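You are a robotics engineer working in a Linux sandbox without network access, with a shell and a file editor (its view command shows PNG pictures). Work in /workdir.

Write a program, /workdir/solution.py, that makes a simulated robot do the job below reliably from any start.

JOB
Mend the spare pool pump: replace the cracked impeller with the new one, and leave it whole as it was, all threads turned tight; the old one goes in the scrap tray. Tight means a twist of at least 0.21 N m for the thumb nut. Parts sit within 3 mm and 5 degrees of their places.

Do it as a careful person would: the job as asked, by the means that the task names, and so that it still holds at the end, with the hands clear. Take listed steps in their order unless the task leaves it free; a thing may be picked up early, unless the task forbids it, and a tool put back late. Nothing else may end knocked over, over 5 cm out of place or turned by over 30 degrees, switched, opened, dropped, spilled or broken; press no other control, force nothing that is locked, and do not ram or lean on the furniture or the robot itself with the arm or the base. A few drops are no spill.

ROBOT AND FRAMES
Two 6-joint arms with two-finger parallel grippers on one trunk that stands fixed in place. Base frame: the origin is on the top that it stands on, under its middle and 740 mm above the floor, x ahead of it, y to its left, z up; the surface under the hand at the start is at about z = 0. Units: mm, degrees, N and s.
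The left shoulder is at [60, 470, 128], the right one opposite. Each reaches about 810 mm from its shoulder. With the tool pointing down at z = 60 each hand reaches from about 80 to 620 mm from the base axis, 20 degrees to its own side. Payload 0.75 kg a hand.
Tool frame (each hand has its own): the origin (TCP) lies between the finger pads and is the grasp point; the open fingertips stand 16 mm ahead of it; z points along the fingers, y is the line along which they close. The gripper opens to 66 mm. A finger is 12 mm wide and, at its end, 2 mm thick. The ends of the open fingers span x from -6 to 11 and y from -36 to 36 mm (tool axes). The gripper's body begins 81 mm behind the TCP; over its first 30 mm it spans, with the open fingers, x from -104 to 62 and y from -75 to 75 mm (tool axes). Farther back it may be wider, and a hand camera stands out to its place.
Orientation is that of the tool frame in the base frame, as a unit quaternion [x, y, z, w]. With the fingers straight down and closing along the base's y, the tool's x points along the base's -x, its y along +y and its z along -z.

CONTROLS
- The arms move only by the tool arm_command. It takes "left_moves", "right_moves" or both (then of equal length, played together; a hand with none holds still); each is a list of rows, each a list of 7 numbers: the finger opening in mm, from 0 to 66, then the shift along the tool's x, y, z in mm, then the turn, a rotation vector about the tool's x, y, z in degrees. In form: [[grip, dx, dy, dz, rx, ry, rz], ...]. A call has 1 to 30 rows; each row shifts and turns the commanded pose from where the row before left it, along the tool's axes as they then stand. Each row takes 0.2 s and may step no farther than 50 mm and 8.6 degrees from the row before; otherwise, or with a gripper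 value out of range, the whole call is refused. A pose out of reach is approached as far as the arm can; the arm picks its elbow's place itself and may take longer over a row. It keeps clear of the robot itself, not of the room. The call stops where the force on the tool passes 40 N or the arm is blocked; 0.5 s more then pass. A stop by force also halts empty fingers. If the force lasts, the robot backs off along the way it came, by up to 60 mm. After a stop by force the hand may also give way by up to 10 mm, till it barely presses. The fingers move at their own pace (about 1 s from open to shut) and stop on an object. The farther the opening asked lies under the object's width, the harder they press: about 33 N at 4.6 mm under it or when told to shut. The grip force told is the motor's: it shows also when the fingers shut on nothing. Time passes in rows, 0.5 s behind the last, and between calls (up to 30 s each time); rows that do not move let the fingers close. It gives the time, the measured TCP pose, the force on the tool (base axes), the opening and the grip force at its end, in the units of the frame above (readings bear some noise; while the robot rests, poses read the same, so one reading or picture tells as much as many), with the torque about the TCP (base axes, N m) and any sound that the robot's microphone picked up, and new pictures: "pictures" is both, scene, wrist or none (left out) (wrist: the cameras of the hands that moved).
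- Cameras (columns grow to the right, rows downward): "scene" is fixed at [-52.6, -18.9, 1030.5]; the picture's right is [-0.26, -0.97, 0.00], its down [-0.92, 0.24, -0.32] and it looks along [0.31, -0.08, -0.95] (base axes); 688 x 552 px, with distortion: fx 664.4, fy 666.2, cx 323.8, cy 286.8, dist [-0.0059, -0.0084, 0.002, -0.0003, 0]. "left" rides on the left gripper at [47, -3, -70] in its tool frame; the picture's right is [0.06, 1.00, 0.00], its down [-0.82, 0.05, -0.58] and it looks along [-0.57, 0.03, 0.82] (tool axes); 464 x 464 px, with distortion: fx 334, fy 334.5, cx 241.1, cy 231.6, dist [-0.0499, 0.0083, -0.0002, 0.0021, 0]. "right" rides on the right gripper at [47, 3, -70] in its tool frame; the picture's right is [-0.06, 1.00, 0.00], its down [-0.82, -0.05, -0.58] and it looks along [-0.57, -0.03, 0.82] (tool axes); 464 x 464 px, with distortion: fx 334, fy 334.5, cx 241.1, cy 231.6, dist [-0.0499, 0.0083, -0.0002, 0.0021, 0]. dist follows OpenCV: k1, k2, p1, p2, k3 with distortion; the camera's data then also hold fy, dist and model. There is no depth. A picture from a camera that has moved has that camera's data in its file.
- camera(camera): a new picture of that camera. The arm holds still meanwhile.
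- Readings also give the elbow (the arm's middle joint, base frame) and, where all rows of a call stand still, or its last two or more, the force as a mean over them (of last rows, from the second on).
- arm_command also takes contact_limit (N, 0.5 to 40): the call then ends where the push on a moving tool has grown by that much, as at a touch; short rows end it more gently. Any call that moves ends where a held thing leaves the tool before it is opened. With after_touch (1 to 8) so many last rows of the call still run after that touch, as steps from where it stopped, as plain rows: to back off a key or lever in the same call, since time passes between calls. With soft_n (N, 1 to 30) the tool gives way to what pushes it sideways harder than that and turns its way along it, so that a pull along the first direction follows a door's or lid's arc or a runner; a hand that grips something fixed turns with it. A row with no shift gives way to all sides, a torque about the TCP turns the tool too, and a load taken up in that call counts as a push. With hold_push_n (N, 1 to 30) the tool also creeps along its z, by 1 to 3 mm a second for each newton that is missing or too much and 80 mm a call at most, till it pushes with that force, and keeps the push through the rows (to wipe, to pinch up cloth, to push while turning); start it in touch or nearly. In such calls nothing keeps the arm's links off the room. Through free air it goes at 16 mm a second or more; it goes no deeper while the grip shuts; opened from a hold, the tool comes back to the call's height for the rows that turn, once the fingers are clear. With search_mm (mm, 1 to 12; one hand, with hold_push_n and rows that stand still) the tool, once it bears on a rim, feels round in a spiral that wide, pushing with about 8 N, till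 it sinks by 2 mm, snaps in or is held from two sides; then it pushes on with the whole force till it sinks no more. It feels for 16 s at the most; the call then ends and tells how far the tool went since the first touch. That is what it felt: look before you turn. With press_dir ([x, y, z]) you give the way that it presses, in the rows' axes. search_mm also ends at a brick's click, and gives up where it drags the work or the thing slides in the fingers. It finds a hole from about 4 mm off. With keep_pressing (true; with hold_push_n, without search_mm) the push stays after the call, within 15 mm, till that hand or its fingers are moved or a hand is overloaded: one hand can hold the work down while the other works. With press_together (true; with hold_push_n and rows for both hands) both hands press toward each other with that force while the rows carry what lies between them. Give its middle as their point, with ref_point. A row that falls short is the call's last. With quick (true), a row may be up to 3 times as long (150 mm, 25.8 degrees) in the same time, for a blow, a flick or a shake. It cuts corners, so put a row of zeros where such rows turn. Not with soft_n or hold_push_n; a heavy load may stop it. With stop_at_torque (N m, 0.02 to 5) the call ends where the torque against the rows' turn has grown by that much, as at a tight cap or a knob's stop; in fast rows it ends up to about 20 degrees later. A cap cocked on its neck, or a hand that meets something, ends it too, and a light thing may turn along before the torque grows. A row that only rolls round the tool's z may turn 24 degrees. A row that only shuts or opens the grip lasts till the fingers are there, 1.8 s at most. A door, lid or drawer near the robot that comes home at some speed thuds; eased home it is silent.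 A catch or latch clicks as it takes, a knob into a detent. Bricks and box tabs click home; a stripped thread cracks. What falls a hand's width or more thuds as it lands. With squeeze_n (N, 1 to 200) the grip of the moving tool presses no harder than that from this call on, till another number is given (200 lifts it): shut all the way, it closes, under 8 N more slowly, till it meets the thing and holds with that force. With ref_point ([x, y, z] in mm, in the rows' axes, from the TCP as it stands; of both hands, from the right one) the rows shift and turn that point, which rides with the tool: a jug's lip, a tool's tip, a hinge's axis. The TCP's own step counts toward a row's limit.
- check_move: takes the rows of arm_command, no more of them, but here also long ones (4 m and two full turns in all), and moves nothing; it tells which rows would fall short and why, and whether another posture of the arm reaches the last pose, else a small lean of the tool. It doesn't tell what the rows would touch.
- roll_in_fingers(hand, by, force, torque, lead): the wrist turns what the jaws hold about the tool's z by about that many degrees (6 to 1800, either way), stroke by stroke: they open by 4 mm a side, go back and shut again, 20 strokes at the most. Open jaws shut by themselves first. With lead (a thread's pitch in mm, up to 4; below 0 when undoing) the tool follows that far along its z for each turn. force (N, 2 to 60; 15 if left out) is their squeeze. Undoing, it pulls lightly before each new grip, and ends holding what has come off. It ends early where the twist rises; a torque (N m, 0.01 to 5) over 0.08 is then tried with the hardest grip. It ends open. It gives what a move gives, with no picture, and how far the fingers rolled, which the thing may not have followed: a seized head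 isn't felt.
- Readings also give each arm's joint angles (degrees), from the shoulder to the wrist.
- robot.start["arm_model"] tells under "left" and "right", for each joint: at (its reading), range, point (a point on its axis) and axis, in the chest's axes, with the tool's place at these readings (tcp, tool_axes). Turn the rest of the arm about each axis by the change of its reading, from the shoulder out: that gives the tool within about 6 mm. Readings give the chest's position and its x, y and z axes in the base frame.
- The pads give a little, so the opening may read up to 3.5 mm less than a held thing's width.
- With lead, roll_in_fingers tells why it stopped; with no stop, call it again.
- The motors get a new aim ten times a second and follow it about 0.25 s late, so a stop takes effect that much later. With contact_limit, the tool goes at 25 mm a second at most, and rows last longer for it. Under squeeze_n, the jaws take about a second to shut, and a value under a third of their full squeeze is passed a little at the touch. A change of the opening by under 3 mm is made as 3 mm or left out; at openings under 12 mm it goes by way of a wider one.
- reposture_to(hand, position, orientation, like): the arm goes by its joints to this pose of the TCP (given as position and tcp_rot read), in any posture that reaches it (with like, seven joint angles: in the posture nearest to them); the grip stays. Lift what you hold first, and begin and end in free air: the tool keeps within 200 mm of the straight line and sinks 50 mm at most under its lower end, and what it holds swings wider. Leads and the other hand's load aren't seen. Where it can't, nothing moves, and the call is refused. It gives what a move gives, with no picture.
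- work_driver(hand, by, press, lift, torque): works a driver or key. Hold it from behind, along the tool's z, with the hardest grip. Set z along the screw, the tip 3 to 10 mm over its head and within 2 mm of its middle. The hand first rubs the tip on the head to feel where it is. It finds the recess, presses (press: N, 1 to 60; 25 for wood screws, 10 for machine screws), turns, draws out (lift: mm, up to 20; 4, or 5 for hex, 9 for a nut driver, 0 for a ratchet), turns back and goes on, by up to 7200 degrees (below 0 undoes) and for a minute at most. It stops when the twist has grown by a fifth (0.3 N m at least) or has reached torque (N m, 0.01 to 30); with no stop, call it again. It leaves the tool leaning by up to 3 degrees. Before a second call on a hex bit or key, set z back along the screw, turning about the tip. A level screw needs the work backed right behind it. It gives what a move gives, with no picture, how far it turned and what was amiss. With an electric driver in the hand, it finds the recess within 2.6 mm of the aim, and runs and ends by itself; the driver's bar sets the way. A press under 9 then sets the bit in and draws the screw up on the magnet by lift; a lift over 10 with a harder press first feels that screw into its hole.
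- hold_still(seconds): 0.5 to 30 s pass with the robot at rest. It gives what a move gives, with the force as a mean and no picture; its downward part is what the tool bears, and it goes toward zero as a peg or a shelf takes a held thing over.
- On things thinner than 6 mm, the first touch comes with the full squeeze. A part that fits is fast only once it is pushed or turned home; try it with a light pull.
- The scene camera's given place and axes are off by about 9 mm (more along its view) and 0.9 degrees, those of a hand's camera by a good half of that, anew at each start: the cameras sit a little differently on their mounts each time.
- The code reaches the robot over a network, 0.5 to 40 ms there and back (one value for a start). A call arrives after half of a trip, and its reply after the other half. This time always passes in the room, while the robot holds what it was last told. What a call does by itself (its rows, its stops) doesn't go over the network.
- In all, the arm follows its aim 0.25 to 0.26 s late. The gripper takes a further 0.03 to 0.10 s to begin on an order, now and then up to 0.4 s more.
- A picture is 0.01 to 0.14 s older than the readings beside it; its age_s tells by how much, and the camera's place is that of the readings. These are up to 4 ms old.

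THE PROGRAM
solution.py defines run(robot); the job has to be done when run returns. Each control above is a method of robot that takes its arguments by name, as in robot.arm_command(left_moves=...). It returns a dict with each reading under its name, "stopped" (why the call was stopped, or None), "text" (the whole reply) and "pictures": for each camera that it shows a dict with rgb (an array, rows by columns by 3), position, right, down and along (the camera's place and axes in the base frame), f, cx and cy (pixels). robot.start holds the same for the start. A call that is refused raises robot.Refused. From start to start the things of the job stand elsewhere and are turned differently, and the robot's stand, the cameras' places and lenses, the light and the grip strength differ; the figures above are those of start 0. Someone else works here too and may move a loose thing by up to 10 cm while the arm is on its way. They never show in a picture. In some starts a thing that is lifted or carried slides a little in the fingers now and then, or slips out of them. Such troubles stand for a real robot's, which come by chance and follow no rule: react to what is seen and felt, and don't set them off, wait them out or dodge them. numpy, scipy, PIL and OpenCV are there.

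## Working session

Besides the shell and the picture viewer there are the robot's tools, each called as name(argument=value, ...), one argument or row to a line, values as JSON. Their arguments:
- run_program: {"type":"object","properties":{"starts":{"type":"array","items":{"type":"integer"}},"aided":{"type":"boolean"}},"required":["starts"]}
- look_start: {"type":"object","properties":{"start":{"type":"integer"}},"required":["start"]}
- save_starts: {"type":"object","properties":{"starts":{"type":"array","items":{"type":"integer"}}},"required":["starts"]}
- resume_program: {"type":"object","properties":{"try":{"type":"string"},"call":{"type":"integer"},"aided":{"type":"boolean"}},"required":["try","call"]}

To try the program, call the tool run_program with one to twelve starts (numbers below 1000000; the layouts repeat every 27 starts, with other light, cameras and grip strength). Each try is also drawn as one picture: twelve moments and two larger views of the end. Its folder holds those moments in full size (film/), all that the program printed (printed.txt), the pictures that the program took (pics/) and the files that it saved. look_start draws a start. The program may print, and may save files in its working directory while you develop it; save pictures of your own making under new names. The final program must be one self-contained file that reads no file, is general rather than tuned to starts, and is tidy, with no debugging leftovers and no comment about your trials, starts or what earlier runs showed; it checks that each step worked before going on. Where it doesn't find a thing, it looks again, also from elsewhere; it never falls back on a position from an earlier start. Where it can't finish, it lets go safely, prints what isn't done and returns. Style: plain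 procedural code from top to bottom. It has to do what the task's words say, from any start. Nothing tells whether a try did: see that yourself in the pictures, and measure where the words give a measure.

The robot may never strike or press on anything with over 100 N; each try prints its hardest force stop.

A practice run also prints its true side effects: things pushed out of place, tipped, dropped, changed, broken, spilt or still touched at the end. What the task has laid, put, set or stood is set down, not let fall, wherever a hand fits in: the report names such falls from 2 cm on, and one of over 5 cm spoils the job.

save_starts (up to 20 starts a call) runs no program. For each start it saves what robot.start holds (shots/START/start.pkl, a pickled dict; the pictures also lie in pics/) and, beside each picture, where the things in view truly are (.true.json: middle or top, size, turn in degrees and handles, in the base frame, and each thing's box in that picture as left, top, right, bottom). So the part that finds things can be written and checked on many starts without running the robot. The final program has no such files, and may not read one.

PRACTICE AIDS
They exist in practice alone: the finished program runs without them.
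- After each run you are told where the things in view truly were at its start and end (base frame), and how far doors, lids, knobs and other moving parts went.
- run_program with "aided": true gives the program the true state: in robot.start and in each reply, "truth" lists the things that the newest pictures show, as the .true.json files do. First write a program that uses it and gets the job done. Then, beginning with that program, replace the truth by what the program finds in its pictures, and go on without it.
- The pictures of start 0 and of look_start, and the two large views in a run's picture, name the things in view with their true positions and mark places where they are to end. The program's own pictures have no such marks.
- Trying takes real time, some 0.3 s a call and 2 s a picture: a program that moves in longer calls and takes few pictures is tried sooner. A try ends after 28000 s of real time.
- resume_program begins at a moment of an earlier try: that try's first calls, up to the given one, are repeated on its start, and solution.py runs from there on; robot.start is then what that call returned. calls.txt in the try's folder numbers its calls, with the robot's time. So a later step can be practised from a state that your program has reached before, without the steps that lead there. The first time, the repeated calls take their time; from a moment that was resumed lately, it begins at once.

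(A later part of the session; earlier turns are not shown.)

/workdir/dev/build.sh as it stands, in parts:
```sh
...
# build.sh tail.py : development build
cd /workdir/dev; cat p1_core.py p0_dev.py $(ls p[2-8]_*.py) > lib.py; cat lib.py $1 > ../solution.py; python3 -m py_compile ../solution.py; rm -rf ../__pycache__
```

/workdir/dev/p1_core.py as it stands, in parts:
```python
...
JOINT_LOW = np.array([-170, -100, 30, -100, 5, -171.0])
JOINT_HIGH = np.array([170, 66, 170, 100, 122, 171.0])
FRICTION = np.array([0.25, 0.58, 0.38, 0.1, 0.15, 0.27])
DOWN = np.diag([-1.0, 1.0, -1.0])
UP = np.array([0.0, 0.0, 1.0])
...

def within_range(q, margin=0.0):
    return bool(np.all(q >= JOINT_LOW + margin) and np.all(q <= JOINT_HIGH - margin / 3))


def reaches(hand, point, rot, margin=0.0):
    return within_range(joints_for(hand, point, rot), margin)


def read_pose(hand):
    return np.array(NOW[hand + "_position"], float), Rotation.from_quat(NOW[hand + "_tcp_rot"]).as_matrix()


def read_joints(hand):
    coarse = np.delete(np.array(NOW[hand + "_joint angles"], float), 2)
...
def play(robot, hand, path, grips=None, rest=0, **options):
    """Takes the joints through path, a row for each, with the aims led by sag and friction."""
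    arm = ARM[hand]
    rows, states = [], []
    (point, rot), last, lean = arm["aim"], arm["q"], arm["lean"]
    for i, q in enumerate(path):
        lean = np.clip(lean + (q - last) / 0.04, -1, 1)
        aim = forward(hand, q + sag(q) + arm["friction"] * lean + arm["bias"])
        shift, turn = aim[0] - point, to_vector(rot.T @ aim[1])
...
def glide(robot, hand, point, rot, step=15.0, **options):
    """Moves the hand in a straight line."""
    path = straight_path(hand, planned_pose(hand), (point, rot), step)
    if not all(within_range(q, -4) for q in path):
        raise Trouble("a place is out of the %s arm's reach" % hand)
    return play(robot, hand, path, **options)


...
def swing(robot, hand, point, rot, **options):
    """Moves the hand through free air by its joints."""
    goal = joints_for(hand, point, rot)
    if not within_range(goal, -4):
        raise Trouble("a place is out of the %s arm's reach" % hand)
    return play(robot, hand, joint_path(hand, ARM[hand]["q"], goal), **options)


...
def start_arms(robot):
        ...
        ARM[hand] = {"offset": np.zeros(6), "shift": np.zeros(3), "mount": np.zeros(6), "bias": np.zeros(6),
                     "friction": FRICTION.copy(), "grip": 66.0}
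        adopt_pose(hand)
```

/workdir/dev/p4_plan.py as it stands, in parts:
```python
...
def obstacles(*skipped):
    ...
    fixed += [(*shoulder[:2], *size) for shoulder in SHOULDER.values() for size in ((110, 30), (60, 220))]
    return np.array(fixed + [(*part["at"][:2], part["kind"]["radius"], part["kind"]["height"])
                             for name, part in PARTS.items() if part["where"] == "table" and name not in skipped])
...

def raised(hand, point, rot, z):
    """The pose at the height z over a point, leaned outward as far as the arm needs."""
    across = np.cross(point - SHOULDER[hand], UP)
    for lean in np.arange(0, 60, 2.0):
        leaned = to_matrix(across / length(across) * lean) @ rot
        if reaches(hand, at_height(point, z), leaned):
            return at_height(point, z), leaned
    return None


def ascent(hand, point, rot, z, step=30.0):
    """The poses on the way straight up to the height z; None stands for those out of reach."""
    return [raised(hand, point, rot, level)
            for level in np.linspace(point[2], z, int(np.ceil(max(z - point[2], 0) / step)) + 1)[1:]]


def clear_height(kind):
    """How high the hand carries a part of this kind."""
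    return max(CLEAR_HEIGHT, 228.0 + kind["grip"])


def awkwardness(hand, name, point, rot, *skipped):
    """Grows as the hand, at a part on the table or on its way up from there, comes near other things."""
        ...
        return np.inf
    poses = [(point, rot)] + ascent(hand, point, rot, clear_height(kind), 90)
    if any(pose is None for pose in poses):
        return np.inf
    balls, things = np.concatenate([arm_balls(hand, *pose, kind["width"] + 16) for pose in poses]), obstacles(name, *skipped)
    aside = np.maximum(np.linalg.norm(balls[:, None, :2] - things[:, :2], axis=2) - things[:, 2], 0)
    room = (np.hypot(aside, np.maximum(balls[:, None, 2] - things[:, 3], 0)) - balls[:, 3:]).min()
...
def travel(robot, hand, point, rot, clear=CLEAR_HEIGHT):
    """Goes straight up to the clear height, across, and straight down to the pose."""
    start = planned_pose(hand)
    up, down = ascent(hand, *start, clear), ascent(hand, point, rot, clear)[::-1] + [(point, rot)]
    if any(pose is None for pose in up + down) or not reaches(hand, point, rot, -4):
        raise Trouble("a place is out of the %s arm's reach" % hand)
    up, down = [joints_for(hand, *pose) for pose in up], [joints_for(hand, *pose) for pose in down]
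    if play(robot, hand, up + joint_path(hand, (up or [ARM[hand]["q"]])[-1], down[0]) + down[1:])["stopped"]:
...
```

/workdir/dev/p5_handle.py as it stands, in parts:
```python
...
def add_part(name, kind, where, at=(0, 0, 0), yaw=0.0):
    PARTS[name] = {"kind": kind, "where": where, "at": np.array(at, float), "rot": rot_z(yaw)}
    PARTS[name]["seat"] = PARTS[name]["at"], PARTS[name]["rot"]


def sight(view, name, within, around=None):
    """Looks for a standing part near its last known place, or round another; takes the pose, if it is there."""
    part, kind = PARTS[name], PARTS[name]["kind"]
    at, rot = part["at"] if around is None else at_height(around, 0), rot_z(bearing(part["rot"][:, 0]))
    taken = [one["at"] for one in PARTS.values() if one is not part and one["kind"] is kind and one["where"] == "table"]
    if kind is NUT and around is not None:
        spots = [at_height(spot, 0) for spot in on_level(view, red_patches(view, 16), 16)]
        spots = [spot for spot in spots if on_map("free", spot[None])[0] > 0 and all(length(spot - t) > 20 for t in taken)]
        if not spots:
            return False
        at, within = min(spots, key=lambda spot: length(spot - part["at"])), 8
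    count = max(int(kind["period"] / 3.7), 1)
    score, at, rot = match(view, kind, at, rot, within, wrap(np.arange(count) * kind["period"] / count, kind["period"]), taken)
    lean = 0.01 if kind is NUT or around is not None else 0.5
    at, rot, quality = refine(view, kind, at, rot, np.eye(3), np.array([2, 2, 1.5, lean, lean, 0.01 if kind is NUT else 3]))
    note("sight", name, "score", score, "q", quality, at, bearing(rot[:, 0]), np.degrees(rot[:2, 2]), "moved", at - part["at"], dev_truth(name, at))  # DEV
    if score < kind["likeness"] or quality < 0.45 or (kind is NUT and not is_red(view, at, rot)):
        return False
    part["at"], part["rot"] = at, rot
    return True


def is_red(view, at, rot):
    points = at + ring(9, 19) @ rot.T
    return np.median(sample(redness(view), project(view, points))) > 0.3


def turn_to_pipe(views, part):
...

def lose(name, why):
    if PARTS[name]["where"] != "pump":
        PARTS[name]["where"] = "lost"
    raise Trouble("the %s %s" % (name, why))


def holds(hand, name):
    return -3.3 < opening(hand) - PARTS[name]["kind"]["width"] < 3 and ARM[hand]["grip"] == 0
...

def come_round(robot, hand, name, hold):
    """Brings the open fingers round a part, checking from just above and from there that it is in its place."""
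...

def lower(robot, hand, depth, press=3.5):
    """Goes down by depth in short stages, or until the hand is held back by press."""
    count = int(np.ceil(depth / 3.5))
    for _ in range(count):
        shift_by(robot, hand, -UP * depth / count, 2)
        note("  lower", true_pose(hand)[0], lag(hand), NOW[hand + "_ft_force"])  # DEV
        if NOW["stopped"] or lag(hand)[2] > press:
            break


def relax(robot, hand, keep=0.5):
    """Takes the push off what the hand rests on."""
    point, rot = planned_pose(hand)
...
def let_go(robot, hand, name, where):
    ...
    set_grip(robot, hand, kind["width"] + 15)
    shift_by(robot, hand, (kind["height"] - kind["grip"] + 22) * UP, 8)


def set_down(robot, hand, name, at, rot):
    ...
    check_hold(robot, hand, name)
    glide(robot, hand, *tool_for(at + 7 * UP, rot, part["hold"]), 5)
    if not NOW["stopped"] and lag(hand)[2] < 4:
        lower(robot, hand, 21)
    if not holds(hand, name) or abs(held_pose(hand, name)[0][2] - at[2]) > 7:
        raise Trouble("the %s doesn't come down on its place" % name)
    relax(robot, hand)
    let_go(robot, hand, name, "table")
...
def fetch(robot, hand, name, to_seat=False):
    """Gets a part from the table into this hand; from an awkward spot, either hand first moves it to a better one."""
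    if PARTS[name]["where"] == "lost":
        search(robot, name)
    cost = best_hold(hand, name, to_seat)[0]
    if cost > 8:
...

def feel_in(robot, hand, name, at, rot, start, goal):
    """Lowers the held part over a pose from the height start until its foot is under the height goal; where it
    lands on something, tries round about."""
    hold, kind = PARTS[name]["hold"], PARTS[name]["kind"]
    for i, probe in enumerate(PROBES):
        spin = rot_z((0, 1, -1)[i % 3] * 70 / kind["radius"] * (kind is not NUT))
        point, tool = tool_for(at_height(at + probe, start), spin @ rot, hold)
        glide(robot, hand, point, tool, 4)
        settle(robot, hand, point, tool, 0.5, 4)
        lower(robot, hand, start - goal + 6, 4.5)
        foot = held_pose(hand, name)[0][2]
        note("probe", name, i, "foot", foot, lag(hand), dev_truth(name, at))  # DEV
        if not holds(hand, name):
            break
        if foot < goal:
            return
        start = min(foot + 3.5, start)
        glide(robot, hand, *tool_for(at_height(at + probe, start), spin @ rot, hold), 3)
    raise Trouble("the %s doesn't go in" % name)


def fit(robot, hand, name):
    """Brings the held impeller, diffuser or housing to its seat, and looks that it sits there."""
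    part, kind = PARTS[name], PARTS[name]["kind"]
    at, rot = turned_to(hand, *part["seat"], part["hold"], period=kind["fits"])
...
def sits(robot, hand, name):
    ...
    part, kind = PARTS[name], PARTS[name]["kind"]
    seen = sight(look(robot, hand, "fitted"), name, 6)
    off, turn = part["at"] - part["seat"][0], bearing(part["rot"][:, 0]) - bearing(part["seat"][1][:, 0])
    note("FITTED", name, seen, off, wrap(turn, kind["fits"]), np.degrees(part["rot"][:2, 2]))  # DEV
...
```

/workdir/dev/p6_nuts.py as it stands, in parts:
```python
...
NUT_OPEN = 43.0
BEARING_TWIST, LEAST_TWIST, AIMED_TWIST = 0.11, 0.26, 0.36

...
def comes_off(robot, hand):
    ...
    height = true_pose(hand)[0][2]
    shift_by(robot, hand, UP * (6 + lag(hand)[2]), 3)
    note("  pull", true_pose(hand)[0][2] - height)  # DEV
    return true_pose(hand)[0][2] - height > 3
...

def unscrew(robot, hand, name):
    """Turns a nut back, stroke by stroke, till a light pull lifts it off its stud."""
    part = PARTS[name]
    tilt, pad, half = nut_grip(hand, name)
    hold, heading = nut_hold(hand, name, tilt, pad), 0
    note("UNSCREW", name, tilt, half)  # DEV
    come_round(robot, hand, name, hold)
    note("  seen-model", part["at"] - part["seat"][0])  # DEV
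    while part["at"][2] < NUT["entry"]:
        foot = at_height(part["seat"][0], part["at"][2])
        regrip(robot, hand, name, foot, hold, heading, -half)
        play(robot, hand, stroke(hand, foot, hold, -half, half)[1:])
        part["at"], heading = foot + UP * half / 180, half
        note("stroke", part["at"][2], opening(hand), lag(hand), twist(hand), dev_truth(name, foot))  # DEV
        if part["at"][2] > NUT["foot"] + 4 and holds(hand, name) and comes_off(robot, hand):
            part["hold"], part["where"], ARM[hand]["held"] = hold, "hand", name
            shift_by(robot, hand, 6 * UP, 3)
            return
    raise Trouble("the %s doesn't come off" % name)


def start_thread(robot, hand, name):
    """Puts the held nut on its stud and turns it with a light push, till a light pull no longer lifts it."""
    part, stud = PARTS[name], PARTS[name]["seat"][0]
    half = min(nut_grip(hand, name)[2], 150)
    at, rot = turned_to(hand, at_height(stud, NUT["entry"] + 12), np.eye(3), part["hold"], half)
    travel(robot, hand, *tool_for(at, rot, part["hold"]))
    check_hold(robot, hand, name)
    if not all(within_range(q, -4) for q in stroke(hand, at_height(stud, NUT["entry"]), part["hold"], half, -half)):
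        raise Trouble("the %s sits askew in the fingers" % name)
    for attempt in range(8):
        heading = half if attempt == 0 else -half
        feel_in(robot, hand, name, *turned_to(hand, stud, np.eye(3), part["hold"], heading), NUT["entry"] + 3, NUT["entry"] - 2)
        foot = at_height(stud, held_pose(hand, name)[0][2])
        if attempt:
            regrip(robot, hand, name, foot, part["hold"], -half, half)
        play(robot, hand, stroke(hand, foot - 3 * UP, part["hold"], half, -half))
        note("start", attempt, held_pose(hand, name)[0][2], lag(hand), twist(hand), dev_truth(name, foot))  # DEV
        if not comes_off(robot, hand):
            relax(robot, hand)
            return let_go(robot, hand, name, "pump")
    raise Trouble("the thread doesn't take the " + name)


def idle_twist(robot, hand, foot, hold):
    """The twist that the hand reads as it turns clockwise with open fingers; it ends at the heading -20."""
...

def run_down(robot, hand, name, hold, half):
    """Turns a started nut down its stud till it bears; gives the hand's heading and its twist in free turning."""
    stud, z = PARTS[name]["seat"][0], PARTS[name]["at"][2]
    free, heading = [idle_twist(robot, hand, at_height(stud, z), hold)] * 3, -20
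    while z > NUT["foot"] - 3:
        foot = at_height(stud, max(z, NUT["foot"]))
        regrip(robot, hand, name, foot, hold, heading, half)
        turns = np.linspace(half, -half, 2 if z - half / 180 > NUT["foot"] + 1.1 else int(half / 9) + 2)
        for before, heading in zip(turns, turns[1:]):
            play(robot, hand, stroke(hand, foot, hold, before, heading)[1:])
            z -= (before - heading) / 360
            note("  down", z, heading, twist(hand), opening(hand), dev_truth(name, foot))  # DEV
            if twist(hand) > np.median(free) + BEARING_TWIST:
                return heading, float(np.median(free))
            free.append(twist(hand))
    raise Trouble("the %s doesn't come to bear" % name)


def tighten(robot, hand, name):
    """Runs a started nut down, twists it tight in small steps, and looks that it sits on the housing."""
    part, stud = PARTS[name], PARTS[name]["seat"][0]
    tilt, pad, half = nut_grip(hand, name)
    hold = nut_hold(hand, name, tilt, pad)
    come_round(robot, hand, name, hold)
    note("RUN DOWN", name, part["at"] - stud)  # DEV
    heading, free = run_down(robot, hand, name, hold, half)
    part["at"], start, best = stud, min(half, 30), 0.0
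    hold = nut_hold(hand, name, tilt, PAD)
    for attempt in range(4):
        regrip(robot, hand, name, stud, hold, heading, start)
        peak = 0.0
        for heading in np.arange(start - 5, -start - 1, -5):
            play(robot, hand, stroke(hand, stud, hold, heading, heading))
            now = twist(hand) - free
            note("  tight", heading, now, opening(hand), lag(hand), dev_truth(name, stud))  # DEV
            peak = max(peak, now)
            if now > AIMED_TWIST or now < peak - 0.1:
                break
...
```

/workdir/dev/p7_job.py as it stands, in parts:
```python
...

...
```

```bash
cd /workdir/dev; cat > ed.py <<'E'
def sub(f,a,b,n=1):
    s=open(f).read(); assert s.count(a)>=1,(f,a); open(f,'w').write(s.replace(a,b) if n==0 else s.replace(a,b,n))
def cut(f,a,b,new):
    s=open(f).read(); i=s.index(a); j=s.index(b,i) if b else len(s); open(f,'w').write(s[:i]+new+s[j:])
E
python3 - <<'E'
from ed import *
f='p1_core.py'
sub(f,'''JOINT_HIGH = np.array([170, 66, 170, 100, 122, 171.0])
''','''JOINT_HIGH = np.array([170, 66, 170, 100, 122, 171.0])
JOINT_SLACK = np.array([4, 3, 12, 4, 3, 3.5])
''')
sub(f,'''def within_range(q, margin=0.0):
    return bool(np.all(q >= JOINT_LOW + margin) and np.all(q <= JOINT_HIGH - margin / 3))


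def reaches(hand, point, rot, margin=0.0):
    return within_range(joints_for(hand, point, rot), margin)
''','''def reaches(hand, point, rot, margin=0.0):
    """Whether a pose lies in the range that plans keep to."""
    q = joints_for(hand, point, rot)
    return bool(np.all(q >= JOINT_LOW + margin) and np.all(q <= JOINT_HIGH - margin / 3))


def possible(path):
    return bool(np.all(path >= JOINT_LOW - JOINT_SLACK) and np.all(path <= np.minimum(JOINT_HIGH + JOINT_SLACK, 176)))
''')
sub(f,'''    arm = ARM[hand]
    rows, states = [], []
''','''    if not possible(path):
        raise Trouble("a place is out of the %s arm's reach" % hand)
    arm = ARM[hand]
    rows, states = [], []
''')
sub(f,'''    path = straight_path(hand, planned_pose(hand), (point, rot), step)
    if not all(within_range(q, -4) for q in path):
        raise Trouble("a place is out of the %s arm's reach" % hand)
    return play(robot, hand, path, **options)
''','''    return play(robot, hand, straight_path(hand, planned_pose(hand), (point, rot), step), **options)
''')
sub(f,'''    goal = joints_for(hand, point, rot)
    if not within_range(goal, -4):
        raise Trouble("a place is out of the %s arm's reach" % hand)
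    return play(robot, hand, joint_path(hand, ARM[hand]["q"], goal), **options)
''','''    return play(robot, hand, joint_path(hand, ARM[hand]["q"], joints_for(hand, point, rot)), **options)
''')
sub(f,'''arm["friction"] * lean''','FRICTION * lean')
sub(f,''',
                     "friction": FRICTION.copy(), "grip": 66.0}''',''',
                     "grip": 66.0}''')

f='p4_plan.py'
cut(f,'def raised','def clear_height','''def raised(hand, point, rot, z):
    """The pose at the height z over a point, leaned outward as far as the arm needs."""
    across = np.cross(point - SHOULDER[hand], UP)
    for lean in np.arange(0, 60, 1.5):
        leaned = to_matrix(across / length(across) * lean) @ rot
        if reaches(hand, at_height(point, z), leaned, -3):
            return at_height(point, z), leaned
    raise Trouble("a place is out of the %s arm's reach" % hand)


def ascent(hand, point, rot, z, step=30.0):
    """The poses on the way straight up to the height z."""
    return [raised(hand, point, rot, level)
            for level in np.linspace(point[2], z, int(np.ceil(max(z - point[2], 0) / step)) + 1)[1:]]


def rise(robot, hand, height, step=8.0):
    point, rot = planned_pose(hand)
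    return play(robot, hand, [joints_for(hand, *pose) for pose in ascent(hand, point, rot, point[2] + height, step)])


''')
sub(f,'''    poses = [(point, rot)] + ascent(hand, point, rot, clear_height(kind), 90)
    if any(pose is None for pose in poses):
        return np.inf
''','''    try:
        poses = [(point, rot)] + ascent(hand, point, rot, clear_height(kind), 90)
    except Trouble:
        return np.inf
''')
sub(f,'''    start = planned_pose(hand)
    up, down = ascent(hand, *start, clear), ascent(hand, point, rot, clear)[::-1] + [(point, rot)]
    if any(pose is None for pose in up + down) or not reaches(hand, point, rot, -4):
        raise Trouble("a place is out of the %s arm's reach" % hand)
''','''    up, down = ascent(hand, *planned_pose(hand), clear), ascent(hand, point, rot, clear)[::-1] + [(point, rot)]
''')

f='p3_parts.py'
open(f,'a').write('''

def track(view, kind, at, rot):
    """The pose of a part between the fingers, which may have slid or swung from the supposed one, and the share
    of its outline that lies on edges. From so near, a nut's and the housing's spin doesn't show."""
    spins = kind not in (NUT, HOUSING)
    spread, turns = np.array([3, 1.5, 3, 1, 3, 3 if spins else 0.01]), np.arange(-6, 7, 3) if spins else [0]
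    axes = np.c_[np.cross(view["tool"][:, 1], -rot[:, 2]), view["tool"][:, 1], -rot[:, 2]]
    best = refine(view, kind, at, rot, axes, spread)
    for slides, swings in (([0], [0]), ([0, 4, 8, 12], [-16, -8, 0, 8, 16])):
        starts = [(at + kind["grip"] * (rot - turned)[:, 2] - slide * UP, turned) for slide in slides
                  for turned in [to_matrix(swing * view["tool"][:, 1]) @ rot for swing in swings]]
        for _, place, turned in sorted((match(view, kind, *start, 8, turns) for start in starts), key=lambda m: -m[0])[:4]:
            found = refine(view, kind, place, turned, axes, spread)
            if found[2] > best[2] + 0.03:
                best = found
        if best[2] > 0.72:
            break
    return best
''')

f='p5_handle.py'
cut(f,'def sight','def is_red','''def sight(view, name, within, around=None):
    """Looks for a standing part near its last known place, or round another, and for a part on the pump all
    along its guides; takes the pose, if it is there."""
    part, kind = PARTS[name], PARTS[name]["kind"]
    at, rot = part["at"] if around is None else at_height(around, 0), rot_z(bearing(part["rot"][:, 0]))
    taken = [one["at"] for one in PARTS.values() if one is not part and one["kind"] is kind and one["where"] == "table"]
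    if kind is NUT and around is not None:
        spots = [at_height(spot, 0) for spot in on_level(view, red_patches(view, 16), 16)]
        spots = [spot for spot in spots if on_map("free", spot[None])[0] > 0 and all(length(spot - t) > 20 for t in taken)]
        if not spots:
            return False
        at, within = min(spots, key=lambda spot: length(spot - part["at"])), 8
    count, places = max(int(kind["period"] / 3.7), 1), [at]
    if part["where"] == "pump":
        places, within = [at_height(part["seat"][0], z) for z in np.arange(kind["foot"], kind["entry"] + 4, 3)], 4
    turns = wrap(np.arange(count) * kind["period"] / count, kind["period"])
    score, at, rot = max((match(view, kind, place, rot, within, turns, taken) for place in places), key=lambda m: m[0])
    lean = 0.01 if kind is NUT or around is not None else 0.5
    at, rot, quality = refine(view, kind, at, rot, np.eye(3), np.array([2, 2, 1.5, lean, lean, 0.01 if kind is NUT else 3]))
    note("sight", name, "score", score, "q", quality, at, bearing(rot[:, 0]), np.degrees(rot[:2, 2]), "moved", at - part["at"], dev_truth(name, at))  # DEV
    if score < kind["likeness"] or quality < 0.5 or (kind is NUT and not is_red(view, at, rot)):
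        return False
    part["at"], part["rot"] = at, rot
    return True


''')
cut(f,'def lose','def holds','''def lose(name, why):
    PARTS[name]["where"] = "lost"
    raise Trouble("the %s %s" % (name, why))


''')
cut(f,'def come_round','def lower','''def over(hand, name, hold):
    """The pose in which the fingertips are clear above a part."""
    part, kind = PARTS[name], PARTS[name]["kind"]
    point, tool = tool_for(part["at"], part["rot"], hold)
    return raised(hand, point, tool, point[2] + kind["height"] - kind["grip"] + 22)


def hover(robot, hand, name, hold):
    """Brings the open fingers above a part's supposed place; tells whether it is there."""
    go_home(robot, other(hand))
    ARM[hand]["grip"] = PARTS[name]["kind"]["width"] + 15.0
    travel(robot, hand, *over(hand, name, hold))
    return sight(look(robot, hand, "hover"), name, 12)


def come_round(robot, hand, name, hold):
    """Brings the open fingers round a part, checking from just above and from there that it is in its place."""
    part, kind = PARTS[name], PARTS[name]["kind"]
    supposed = part["rot"]
    if not hover(robot, hand, name, hold):
        lose(name, "isn't where it was")
    if length(to_vector(supposed.T @ part["rot"])) > 9:
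        raise Trouble("the %s has been turned" % name)
    glide(robot, hand, *over(hand, name, hold), 6)
    settle(robot, hand, *over(hand, name, hold), 1.5, 2)
    if glide(robot, hand, *tool_for(part["at"], part["rot"], hold), 5)["stopped"] or lag(hand)[2] > 8:
        lose(name, "or something else is under the fingertips")
    at, rot, quality = track(look(robot, hand, "around"), kind, part["at"], part["rot"])
    note("around", name, "q", quality, at - part["at"], to_vector(rot @ part["rot"].T))  # DEV
    if quality < 0.5 or length(at - part["at"]) > 7:
        lose(name, "isn't between the fingers")
    part["at"], part["rot"] = at, rot_z(bearing(rot[:, 0]))
    if part["where"] == "pump" and not part.get("measured"):
        part["seat"] = part["at"], part["rot"]
    part["measured"] = True
    settle(robot, hand, *tool_for(part["at"], part["rot"], hold), 0.9, 3)


def close_on(robot, hand, name, hold):
    set_grip(robot, hand, 0)
    note("closed", name, opening(hand), lag(hand), NOW[hand + "_grip_force"])  # DEV
    if not holds(hand, name):
        lose(name, "isn't in the grip")
    PARTS[name]["hold"], ARM[hand]["held"] = hold, name


def pick(robot, hand, name, to_seat=False):
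    """Takes a part from the table, or off the pump, and lifts it clear."""
    part, kind = PARTS[name], PARTS[name]["kind"]
    cost, hold = best_hold(hand, name, to_seat)
    note("PICK", hand, name, cost)  # DEV
    if cost > 60:
        raise Trouble("the %s hand can't get at the %s" % (hand, name))
    come_round(robot, hand, name, hold)
    close_on(robot, hand, name, hold)
    clear = kind["entry"] + 2 if part["where"] == "pump" else part["at"][2] + 6
    for pull in range(4):
        if held_pose(hand, name)[0][2] < clear and holds(hand, name):
            rise(robot, hand, clear + 6 - held_pose(hand, name)[0][2] if pull == 0 else 6, 4)
            note("lifted", opening(hand), lag(hand), NOW[hand + "_ft_force"])  # DEV
    if holds(hand, name) and held_pose(hand, name)[0][2] < clear:
        raise Trouble("the %s doesn't come away" % name)
    part["where"] = "hand"
    check_hold(robot, hand, name)


def check_hold(robot, hand, name):
    """Measures how the part sits in the fingers."""
    part, kind = PARTS[name], PARTS[name]["kind"]
    view = look(robot, hand, "held")
    if not holds(hand, name):
        raise Trouble("the %s has slipped out" % name)
    at, rot, quality = track(view, kind, *held_pose(hand, name))
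    hold = view["tool"].T @ (at - view["tcp"]), view["tool"].T @ rot
    note("hold", name, "q", quality, hold[0] + kind["grip"] * hold[1][:, 2], "d", hold[0] - part["hold"][0], to_vector(hold[1] @ part["hold"][1].T), "at", at, bearing(rot[:, 0]), dev_truth(name, at))  # DEV
    if quality > 0.45:
        part["hold"] = hold


''')
cut(f,'def lower','def relax','''def lower(robot, hand, depth, press=3.5):
    """Goes down by depth in short stages, or until the hand has stalled and is held back by press."""
    count = max(int(np.ceil(depth / 3.5)), 1)
    for _ in range(count):
        before = true_pose(hand)[0][2]
        shift_by(robot, hand, -UP * depth / count, 2)
        note("  lower", true_pose(hand)[0], lag(hand), NOW[hand + "_ft_force"])  # DEV
        if NOW["stopped"] or (lag(hand)[2] > press and before - true_pose(hand)[0][2] < 1.5):
            break


''')
sub(f,'''    shift_by(robot, hand, (kind["height"] - kind["grip"] + 22) * UP, 8)
''','''    rise(robot, hand, kind["height"] - kind["grip"] + 22)
''')
sub(f,'''    glide(robot, hand, *tool_for(at + 7 * UP, rot, part["hold"]), 5)
    if not NOW["stopped"] and lag(hand)[2] < 4:
        lower(robot, hand, 21)
    if not holds(hand, name) or abs(held_pose(hand, name)[0][2] - at[2]) > 7:
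        raise Trouble("the %s doesn't come down on its place" % name)
''','''    glide(robot, hand, *tool_for(at + 37 * UP, rot, part["hold"]), 5)
    lower(robot, hand, 54)
    if not holds(hand, name) or held_pose(hand, name)[0][2] - at[2] > 7:
        JOB.setdefault("blocked", []).append((*at[:2], 20, 40))
        raise Trouble("the %s doesn't come down on its place" % name)
''')
sub('p4_plan.py','''    return np.array(fixed + [''','''    fixed += JOB.get("blocked", [])
    return np.array(fixed + [''')
sub(f,'''    if PARTS[name]["where"] == "lost":
        search(robot, name)
    cost = best_hold''','''    cost = best_hold''')
cut(f,'def feel_in','def fit(','''def feel_in(robot, hand, name, at, rot, start, goal):
    """Lowers the held part over a pose from the height start until its foot is under the height goal; where it
    lands on something, tries round about."""
    part, kind = PARTS[name], PARTS[name]["kind"]
    for i, probe in enumerate(PROBES[:7] if kind is HOUSING else PROBES):
        spin = rot_z((0, 1, -1)[i % 3] * 70 / kind["radius"] * (kind is not NUT))
        point, tool = tool_for(at_height(at + probe, start), spin @ rot, part["hold"])
        glide(robot, hand, point, tool, 4)
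        settle(robot, hand, point, tool, 0.5, 4)
        lower(robot, hand, start - goal + 7, 4.5)
        foot = held_pose(hand, name)[0][2]
        note("probe", name, i, "foot", foot, lag(hand), dev_truth(name, at))  # DEV
        if not holds(hand, name):
            break
        if foot < goal:
            return
        start = min(foot + 3.5, start)
        glide(robot, hand, *tool_for(at_height(at + probe, start), spin @ rot, part["hold"]), 3)
        if i % 4 == 3:
            check_hold(robot, hand, name)
    raise Trouble("the %s doesn't go in" % name)


''')
sub(f,'''    seen = sight(look(robot, hand, "fitted"), name, 6)
''','''    seen = sight(look(robot, hand, "fitted"), name, 4)
''')

f='p6_nuts.py'
sub(f,'''    shift_by(robot, hand, UP * (6 + lag(hand)[2]), 3)
''','''    rise(robot, hand, max(6 + lag(hand)[2], 1), 3)
''')
cut(f,'def unscrew','def start_thread','''def unscrew(robot, hand, name):
    """Turns a nut back, stroke by stroke, till a light pull lifts it off its stud."""
    part = PARTS[name]
    tilt, pad, half = nut_grip(hand, name)
    hold, heading = nut_hold(hand, name, tilt, pad), 0
    note("UNSCREW", name, tilt, half)  # DEV
    come_round(robot, hand, name, hold)
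    stud, z = part["seat"][0], part["at"][2]
    for turned in np.arange(1, 4.5 * 180 / half + max(stud[2] + 6.5 - z, 0) * 180 / half) * half / 180:
        foot = at_height(stud, min(z + turned - half / 180, stud[2] + 6.5))
        regrip(robot, hand, name, foot, hold, heading, -half)
        play(robot, hand, stroke(hand, foot, hold, -half, half)[1:])
        part["at"], heading = foot + UP * half / 180, half
        note("stroke", part["at"][2], opening(hand), lag(hand), twist(hand), dev_truth(name, foot))  # DEV
        if part["at"][2] > stud[2] + 4.8 and holds(hand, name) and comes_off(robot, hand):
            part["hold"], part["where"], ARM[hand]["held"] = hold, "hand", name
            rise(robot, hand, 6, 3)
            return
    raise Trouble("the %s doesn't come off" % name)


''')
cut(f,'def start_thread','def idle_twist','''def start_thread(robot, hand, name):
    """Puts the held nut on its stud and turns it with a light push, till a light pull no longer lifts it."""
    part, stud = PARTS[name], PARTS[name]["seat"][0]
    half, tip = min(nut_grip(hand, name)[2], 150), stud[2] + NUT["entry"] - NUT["foot"]
    point, tool = tool_for(*turned_to(hand, stud, np.eye(3), part["hold"], half), part["hold"])
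    travel(robot, hand, *raised(hand, point, tool, point[2] + 22))
    check_hold(robot, hand, name)
    if not possible(stroke(hand, at_height(stud, tip + 3), part["hold"], half, -half)):
        raise Trouble("the %s sits askew in the fingers" % name)
    for attempt in range(8):
        heading = half if attempt == 0 else -half
        feel_in(robot, hand, name, *turned_to(hand, stud, np.eye(3), part["hold"], heading), tip + 3, tip - 2)
        foot = at_height(stud, held_pose(hand, name)[0][2])
        if attempt:
            regrip(robot, hand, name, foot, part["hold"], -half, half)
        play(robot, hand, stroke(hand, foot - 3 * UP, part["hold"], half, -half))
        note("start", attempt, held_pose(hand, name)[0][2], lag(hand), twist(hand), dev_truth(name, foot))  # DEV
        if not comes_off(robot, hand):
            relax(robot, hand)
            return let_go(robot, hand, name, "pump")
    raise Trouble("the thread doesn't take the " + name)


''')
cut(f,'def run_down',None,'''def run_down(robot, hand, name, hold, half):
    """Turns a nut down its stud till it bears; gives the hand's heading and its twist in free turning."""
    stud, z = PARTS[name]["seat"][0], PARTS[name]["at"][2]
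    free, heading = [idle_twist(robot, hand, at_height(stud, z), hold)] * 3, -20
    while z > stud[2] - 3:
        foot = at_height(stud, max(z, stud[2]))
        regrip(robot, hand, name, foot, hold, heading, half)
        near = z - half / 180 < stud[2] + 1.3
        turns = np.linspace(half, -half, int(half / 9) + 2 if near else 2)
        for before, heading in zip(turns, turns[1:]):
            play(robot, hand, stroke(hand, foot - 2 * UP * (z > stud[2] + 6), hold, before, heading)[1:])
            z -= (before - heading) / 360
            note("  down", z - stud[2], heading, twist(hand), opening(hand), dev_truth(name, foot))  # DEV
            if twist(hand) > np.median(free) + (BEARING_TWIST if near else LEAST_TWIST):
                return heading, float(np.median(free[:3] if hold[0][0] else free))
            free.append(twist(hand))
    raise Trouble("the %s doesn't come to bear" % name)


def twist_home(robot, hand, name, hold, heading, half, free):
    """Twists a nut that bears in small steps; gives the most that it took before the aim or the fingers' slip."""
    stud, best, slips = PARTS[name]["seat"][0], 0.0, 0
    for attempt in range(10):
        regrip(robot, hand, name, stud, hold, heading, half)
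        peak = 0.0
        for heading in np.arange(half - 5, -half - 1, -5):
            play(robot, hand, stroke(hand, stud, hold, heading, heading))
            now = twist(hand) - free
            note("  tight", heading, now, opening(hand), lag(hand), dev_truth(name, stud))  # DEV
            peak, best = max(peak, now), max(best, now)
            if now > AIMED_TWIST:
                return now
            if peak > 0.2 and now < peak - 0.1:
                slips += 1
                break
        if slips == 3:
            break
    return best


def tighten(robot, hand, name):
    """Runs a started nut down, twists it tight, and looks that it sits on the housing."""
    part = PARTS[name]
    tilt, pad, half = nut_grip(hand, name)
    hold = nut_hold(hand, name, tilt, pad)
    come_round(robot, hand, name, hold)
    note("RUN DOWN", name, part["at"] - part["seat"][0])  # DEV
    heading, free = run_down(robot, hand, name, hold, half)
    best = twist_home(robot, hand, name, nut_hold(hand, name, tilt, PAD), heading, min(half, 30), free)
    set_grip(robot, hand, NUT_OPEN)
    rise(robot, hand, 26)
    if not sight(look(robot, hand, "tight"), name, 4) or part["at"][2] > part["seat"][0][2] + 2:
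        raise Trouble("the %s doesn't sit on the housing" % name)
    if best < LEAST_TWIST:
        raise Trouble("the %s doesn't get tight" % name)
    print("The %s is tight, at about %.2f N m." % (name, best))
''')
sub(f,'0.11, 0.26, 0.36','0.12, 0.27, 0.38')

f='p7_job.py'
cut(f,'def find(','def scrap','''def find(robot, name):
    """Looks for a lost part: on its seat, if it was last near the pump, and else on the table."""
    part = PARTS[name]
    if part["where"] != "lost":
        return
    if "seat" in part and length((part["at"] - JOB["pump"])[:2]) < 110:
        hand, last = nearer_hand(part["seat"][0] if part["kind"] is NUT else JOB["pump"]), (part["at"], part["rot"])
        part["where"], (part["at"], part["rot"]) = "pump", part["seat"]
        hold = nut_hold(hand, name, *nut_grip(hand, name)[:2]) if part["kind"] is NUT else best_hold(hand, name, True)[1]
        if hover(robot, hand, name, hold):
            return
        part["where"], (part["at"], part["rot"]) = "lost", last
    search(robot, name)


def take_off(robot, name):
    """Takes a part off the pump and stands it on the table."""
    part = PARTS[name]
    hand = nearer_hand(part["seat"][0] if part["kind"] is NUT else JOB["pump"])
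    if "free" not in JOB:
        finish_map()
    find(robot, name)
    if part["where"] == "pump":
        if part["kind"] is NUT:
            unscrew(robot, hand, name)
        else:
            pick(robot, hand, name)
        park(robot, hand, name, nearer_hand(PARTS["scrap tray"]["at"]) if name == "old impeller" else hand)


''')
sub(f,'''    fetch(robot, hand, name, True)
    fit(robot, hand, name)
''','''    find(robot, name)
    fetch(robot, hand, name, True)
    fit(robot, hand, name)
''')
sub(f,'''    if PARTS[name]["where"] != "pump":
        fetch''','''    find(robot, name)
    if PARTS[name]["where"] != "pump":
        fetch''')
cut(f,'def free_hands','def insist','''def free_hands(robot):
    """After a mishap: puts down what a hand still holds, and opens its fingers."""
    for hand, arm in ARM.items():
        name = arm.get("held")
        if name and not holds(hand, name):
            PARTS[name]["at"], PARTS[name]["where"] = at_height(held_pose(hand, name)[0], 0), "lost"
            del arm["held"]
        elif name and PARTS[name]["where"] == "hand":
            park(robot, hand, name)
        elif name:
            lower(robot, hand, planned_pose(hand)[0][2] - tool_for(PARTS[name]["at"], PARTS[name]["rot"], PARTS[name]["hold"])[0][2] + 4)
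            relax(robot, hand)
            let_go(robot, hand, name, PARTS[name]["where"])
        if arm["grip"] == 0:
            relax(robot, hand)
            set_grip(robot, hand, min(opening(hand) + 15, 66))


''')
sub('p5_handle.py','''    PARTS[name]["seat"] = PARTS[name]["at"], PARTS[name]["rot"]
''','''    if where == "pump":
        PARTS[name]["seat"] = PARTS[name]["at"], PARTS[name]["rot"]
''')
E
./build.sh t15.py; grep -n "within_range\|was out\|\"friction\"" p[1-7]*.py
cat > an9.py <<'E'
# re-run sight/track on saved views
import sys; sys.path.insert(0,'/workdir/dev')
from tools import *
import time
K={"nut": NUT, "impeller": IMPELLER, "diffuser": DIFFUSER, "housing": HOUSING, "tray": TRAY}
def load(f):
    v=vload(f); PARTS.clear(); PARTS.update({n:dict(p,kind=K[p['kind']]) for n,p in JOB['PARTS'].items()}); NOW['truth']=v.get('truth'); return v
if __name__=='__main__':
  for pat in sys.argv[1:]:
    for f in sorted(glob.glob(pat)):
        v=load(f); t=time.time()
        if 'held' in f:
            name=ARM[v['hand']].get('held'); p=PARTS[name]; at,rot=v['tcp']+v['tool']@p['hold'][0],v['tool']@p['hold'][1]
        else:
            name=min([n for n in PARTS if PARTS[n]['where'] in('table','pump') and n!='scrap tray' and abs(PARTS[n]['kind']['width']+15-v['opening'])<4],key=lambda n:length(PARTS[n]['at']-v['tcp'])); p=PARTS[name]; at,rot=p['at'],p['rot']
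        if 'hover' in f or 'fitted' in f: print(f[-25:],end=' '); sight(v,name,12); print('   %.1fs'%(time.time()-t)); continue
        a,r,q=track(v,p['kind'],at,rot)
        print(f[-28:],name,'q %.2f'%q,(a-at)@v['tool'],to_vector(v['tool'].T@r@rot.T@v['tool']),'%.1fs'%(time.time()-t))
E
python3 an9.py '../runs/026_start23/views/*around*' '../runs/026_start23/views/*held*' '../runs/026_start22/views/0[23][2-9]*hover*' 2>&1 | cut -c1-220
```

```text
tart23/views/0065_around.pkl first nut q 0.89 [ 0.03 -0.09  0.29] [-0.03  0.43  0.  ] 0.1s
tart23/views/0105_around.pkl second nut q 0.91 [ 0.75 -0.22 -0.53] [0.26 0.92 0.  ] 0.1s
tart23/views/0142_around.pkl third nut q 0.91 [ 0.79  0.14 -1.01] [-0.31  0.86  0.12] 0.1s
tart23/views/0216_around.pkl fourth nut q 0.91 [ 0.51 -0.14 -0.23] [ 0.11  0.79 -0.01] 0.0s
tart23/views/0272_around.pkl housing q 0.92 [ 0.53 -0.41 -0.12] [ 0.04  0.21 -0.01] 0.1s
tart23/views/0295_around.pkl diffuser q 0.90 [-0.16  0.11 -0.07] [-0.05  0.03 -0.01] 0.1s
tart23/views/0317_around.pkl old impeller q 0.84 [-0.18  0.    0.12] [-0.04 -0.06  0.12] 0.1s
tart23/views/0345_around.pkl old impeller q 0.83 [-0.11 -0.03 -0.29] [-0.05 -0.03  0.02] 0.1s
tart23/views/0370_around.pkl new impeller q 0.81 [ 0.01 -0.29 -0.23] [ 0.   -0.13  0.3 ] 0.1s
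tart23/views/0400_around.pkl diffuser q 0.87 [ 0.03 -0.25  0.02] [-0.01  0.07 -0.06] 0.1s
tart23/views/0440_around.pkl housing q 0.92 [ 0.08 -0.11 -0.38] [ 0.02  0.33 -0.  ] 0.1s
tart23/views/0621_around.pkl housing q 0.91 [-0.29 -0.25  0.11] [-0.09  0.05  0.02] 0.1s
tart23/views/0665_around.pkl first nut q 0.91 [ 0.09 -0.47 -0.24] [ 0.12 -0.18 -0.  ] 0.0s
tart23/views/0691_around.pkl first nut q 0.96 [-0.07 -0.22  0.31] [-0.04  0.07  0.  ] 0.0s
tart23/views/0732_around.pkl third nut q 0.95 [-0.01 -0.18  0.01] [-0.02  0.22  0.01] 0.0s
tart23/views/0755_around.pkl third nut q 0.94 [ 0.55 -0.16 -0.7 ] [ 0.01  0.64 -0.  ] 0.0s
tart23/views/0838_around.pkl second nut q 0.92 [ 0.57  0.32 -0.45] [ 0.19  0.94 -0.  ] 0.1s
_start23/views/0090_held.pkl first nut q 0.86 [-0.09  0.04 -1.31] [ 0.08 -0.3  -0.  ] 0.0s
_start23/views/0128_held.pkl second nut q 0.93 [-2.25  0.59 -3.08] [ 0.26 -1.    0.  ] 0.1s
_start23/views/0202_held.pkl third nut q 0.93 [0.07 0.09 2.24] [-0.03  0.96  0.01] 0.0s
_start23/views/0257_held.pkl fourth nut q 0.92 [ 0.5  -0.11  0.48] [ 0.13  1.2  -0.01] 0.0s
_start23/views/0278_held.pkl housing q 0.90 [-0.96  0.68 -1.92] [-0.24 -0.49  0.06] 0.1s
_start23/views/0280_held.pkl housing q 0.85 [ 0.6  -0.62  1.97] [ 0.29 -0.75 -0.07] 0.1s
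_start23/views/0301_held.pkl diffuser q 0.84 [1.07 0.2  1.49] [-0.23  0.51 -2.89] 0.1s
_start23/views/0303_held.pkl diffuser q 0.89 [-0.03  0.29 -0.03] [ 0.01 -0.04  0.13] 0.1s
_start23/views/0323_held.pkl old impeller q 0.83 [0.53 0.07 0.94] [-0.01  0.26  0.3 ] 0.1s
_start23/views/0325_held.pkl old impeller q 0.83 [ 0.39 -0.24  0.03] [ 0.05 -0.01  0.04] 0.1s
_start23/views/0350_held.pkl old impeller q 0.86 [ 0.23 -0.46 -0.98] [-0.15  0.07  0.07] 0.1s
_start23/views/0352_held.pkl old impeller q 0.82 [ 0.1   0.2  -0.22] [-0.02 -0.02  3.51] 0.1s
_start23/views/0373_held.pkl new impeller q 0.84 [-0.42 -0.08 -1.48] [-0.04 -0.02  0.66] 0.1s
_start23/views/0375_held.pkl new impeller q 0.83 [ 0.27 -0.03  0.08] [-0.04 -0.14  0.03] 0.1s
_start23/views/0405_held.pkl diffuser q 0.85 [ 0.44  0.1  -0.79] [0.03 0.24 0.16] 0.1s
_start23/views/0407_held.pkl diffuser q 0.86 [-0.04  0.07  0.45] [ 0.19 -0.12  2.36] 0.1s
_start23/views/0446_held.pkl housing q 0.93 [-1.31 -0.04 -0.36] [ 0.09 -0.42 -0.02] 0.1s
_start23/views/0448_held.pkl housing q 0.93 [-0.24  0.3   0.26] [-0.12 -0.15  0.03] 0.1s
_start23/views/0606_held.pkl housing q 0.92 [ 3.02  0.11 -1.41] [-0.05  2.01  0.01] 0.1s
_start23/views/0627_held.pkl housing q 0.93 [-2.06  0.59 -0.81] [-0.11 -0.55  0.03] 0.1s
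_start23/views/0629_held.pkl housing q 0.93 [-0.31 -0.4  -0.13] [ 0.05 -0.21 -0.01] 0.1s
_start23/views/0671_held.pkl first nut q 0.94 [-0.82  0.49 -1.04] [-0.   -0.16 -0.  ] 0.1s
_start23/views/0674_held.pkl first nut q 0.94 [-0.6   0.38 -0.31] [-0.26  0.05 -0.  ] 0.0s
_start23/views/0735_held.pkl third nut q 0.92 [-0.02 -0.85 -1.76] [ 0.02  0.54 -0.01] 0.1s
_start23/views/0737_held.pkl third nut q 0.92 [-0.05  0.51  0.04] [-0.61 -0.22  0.24] 0.0s
_start23/views/0844_held.pkl second nut q 0.91 [ 0.3  -0.02  0.25] [-0.31  0.67  0.  ] 0.0s
_start23/views/0846_held.pkl second nut q 0.93 [-0.54  0.82 -0.65] [-0.11  0.2   0.  ] 0.0s
rt22/views/0231_hover.pkl sight fourth nut score 0.85 q 0.90 [301.15 -82.12 192.76] 0.00 [0. 0.] moved [ 0.13 -0.01  0.76] TRUE [303.0, -81.0] z[192.0, 211.0] yaw -90.0 tilt 0
   0.0s
rt22/views/0267_hover.pkl sight housing score 0.55 q 0.82 [346.44 -36.66 138.2 ] -0.15 [0.02 0.31] moved [-0.23 -0.1   0.2 ] TRUE [334.0, -35.0] z[138.0, 224.0] yaw -90.0 tilt 0
   2.9s
rt22/views/0277_hover.pkl sight housing score 0.50 q 0.85 [346.45 -35.55 138.16] -90.26 [-0.03  0.37] moved [ 0.01  1.11 -0.1 ] TRUE [334.0, -34.0] z[138.0, 224.0] yaw -90.0 tilt 0
   2.9s
rt22/views/0279_hover.pkl sight housing score 0.44 q 0.85 [346.92 -35.03 137.98] -90.14 [0.01 0.17] moved [ 0.48  0.52 -0.18] TRUE [334.0, -34.0] z[138.0, 224.0] yaw -90.0 tilt 0
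   3.1s
rt22/views/0323_hover.pkl sight old impeller score 0.68 q 0.85 [346.94 -36.32 142.35] -0.14 [-0.15  0.03] moved [0.27 0.23 0.35] TRUE [348.0, -35.0] z[142.0, 173.0] yaw -90.0 tilt 0
   0.8s
rt22/views/0331_hover.pkl sight old impeller score 0.63 q 0.85 [346.7  -36.12 155.17] 0.04 [0.07 0.7 ] moved [-0.29  0.41 12.87] TRUE [348.0, -35.0] z[154.0, 186.0] yaw -90.0 tilt 1
   0.8s
rt22/views/0333_hover.pkl sight old impeller score 0.61 q 0.83 [346.84 -36.18 155.23] 0.04 [0.12 0.63] moved [-0.14  0.36 12.93] TRUE [348.0, -35.0] z[154.0, 186.0] yaw -90.0 tilt 1
   0.8s
rt22/views/0335_hover.pkl sight old impeller score 0.61 q 0.83 [346.7  -36.1  155.11] 0.01 [0.06 0.7 ] moved [-0.28  0.43 12.82] TRUE [348.0, -35.0] z[154.0, 186.0] yaw -90.0 tilt 1
   0.8s
rt22/views/0337_hover.pkl sight old impeller score 0.62 q 0.83 [346.59 -36.19 155.03] 0.11 [0.08 0.66] moved [-0.4   0.35 12.73] TRUE [348.0, -35.0] z[154.0, 186.0] yaw -90.0 tilt 1
   0.8s
rt22/views/0339_hover.pkl sight old impeller score 0.62 q 0.85 [346.81 -36.06 155.11] 0.07 [0.05 0.62] moved [-0.18  0.48 12.81] TRUE [348.0, -35.0] z[154.0, 186.0] yaw -90.0 tilt 1
   0.8s
```

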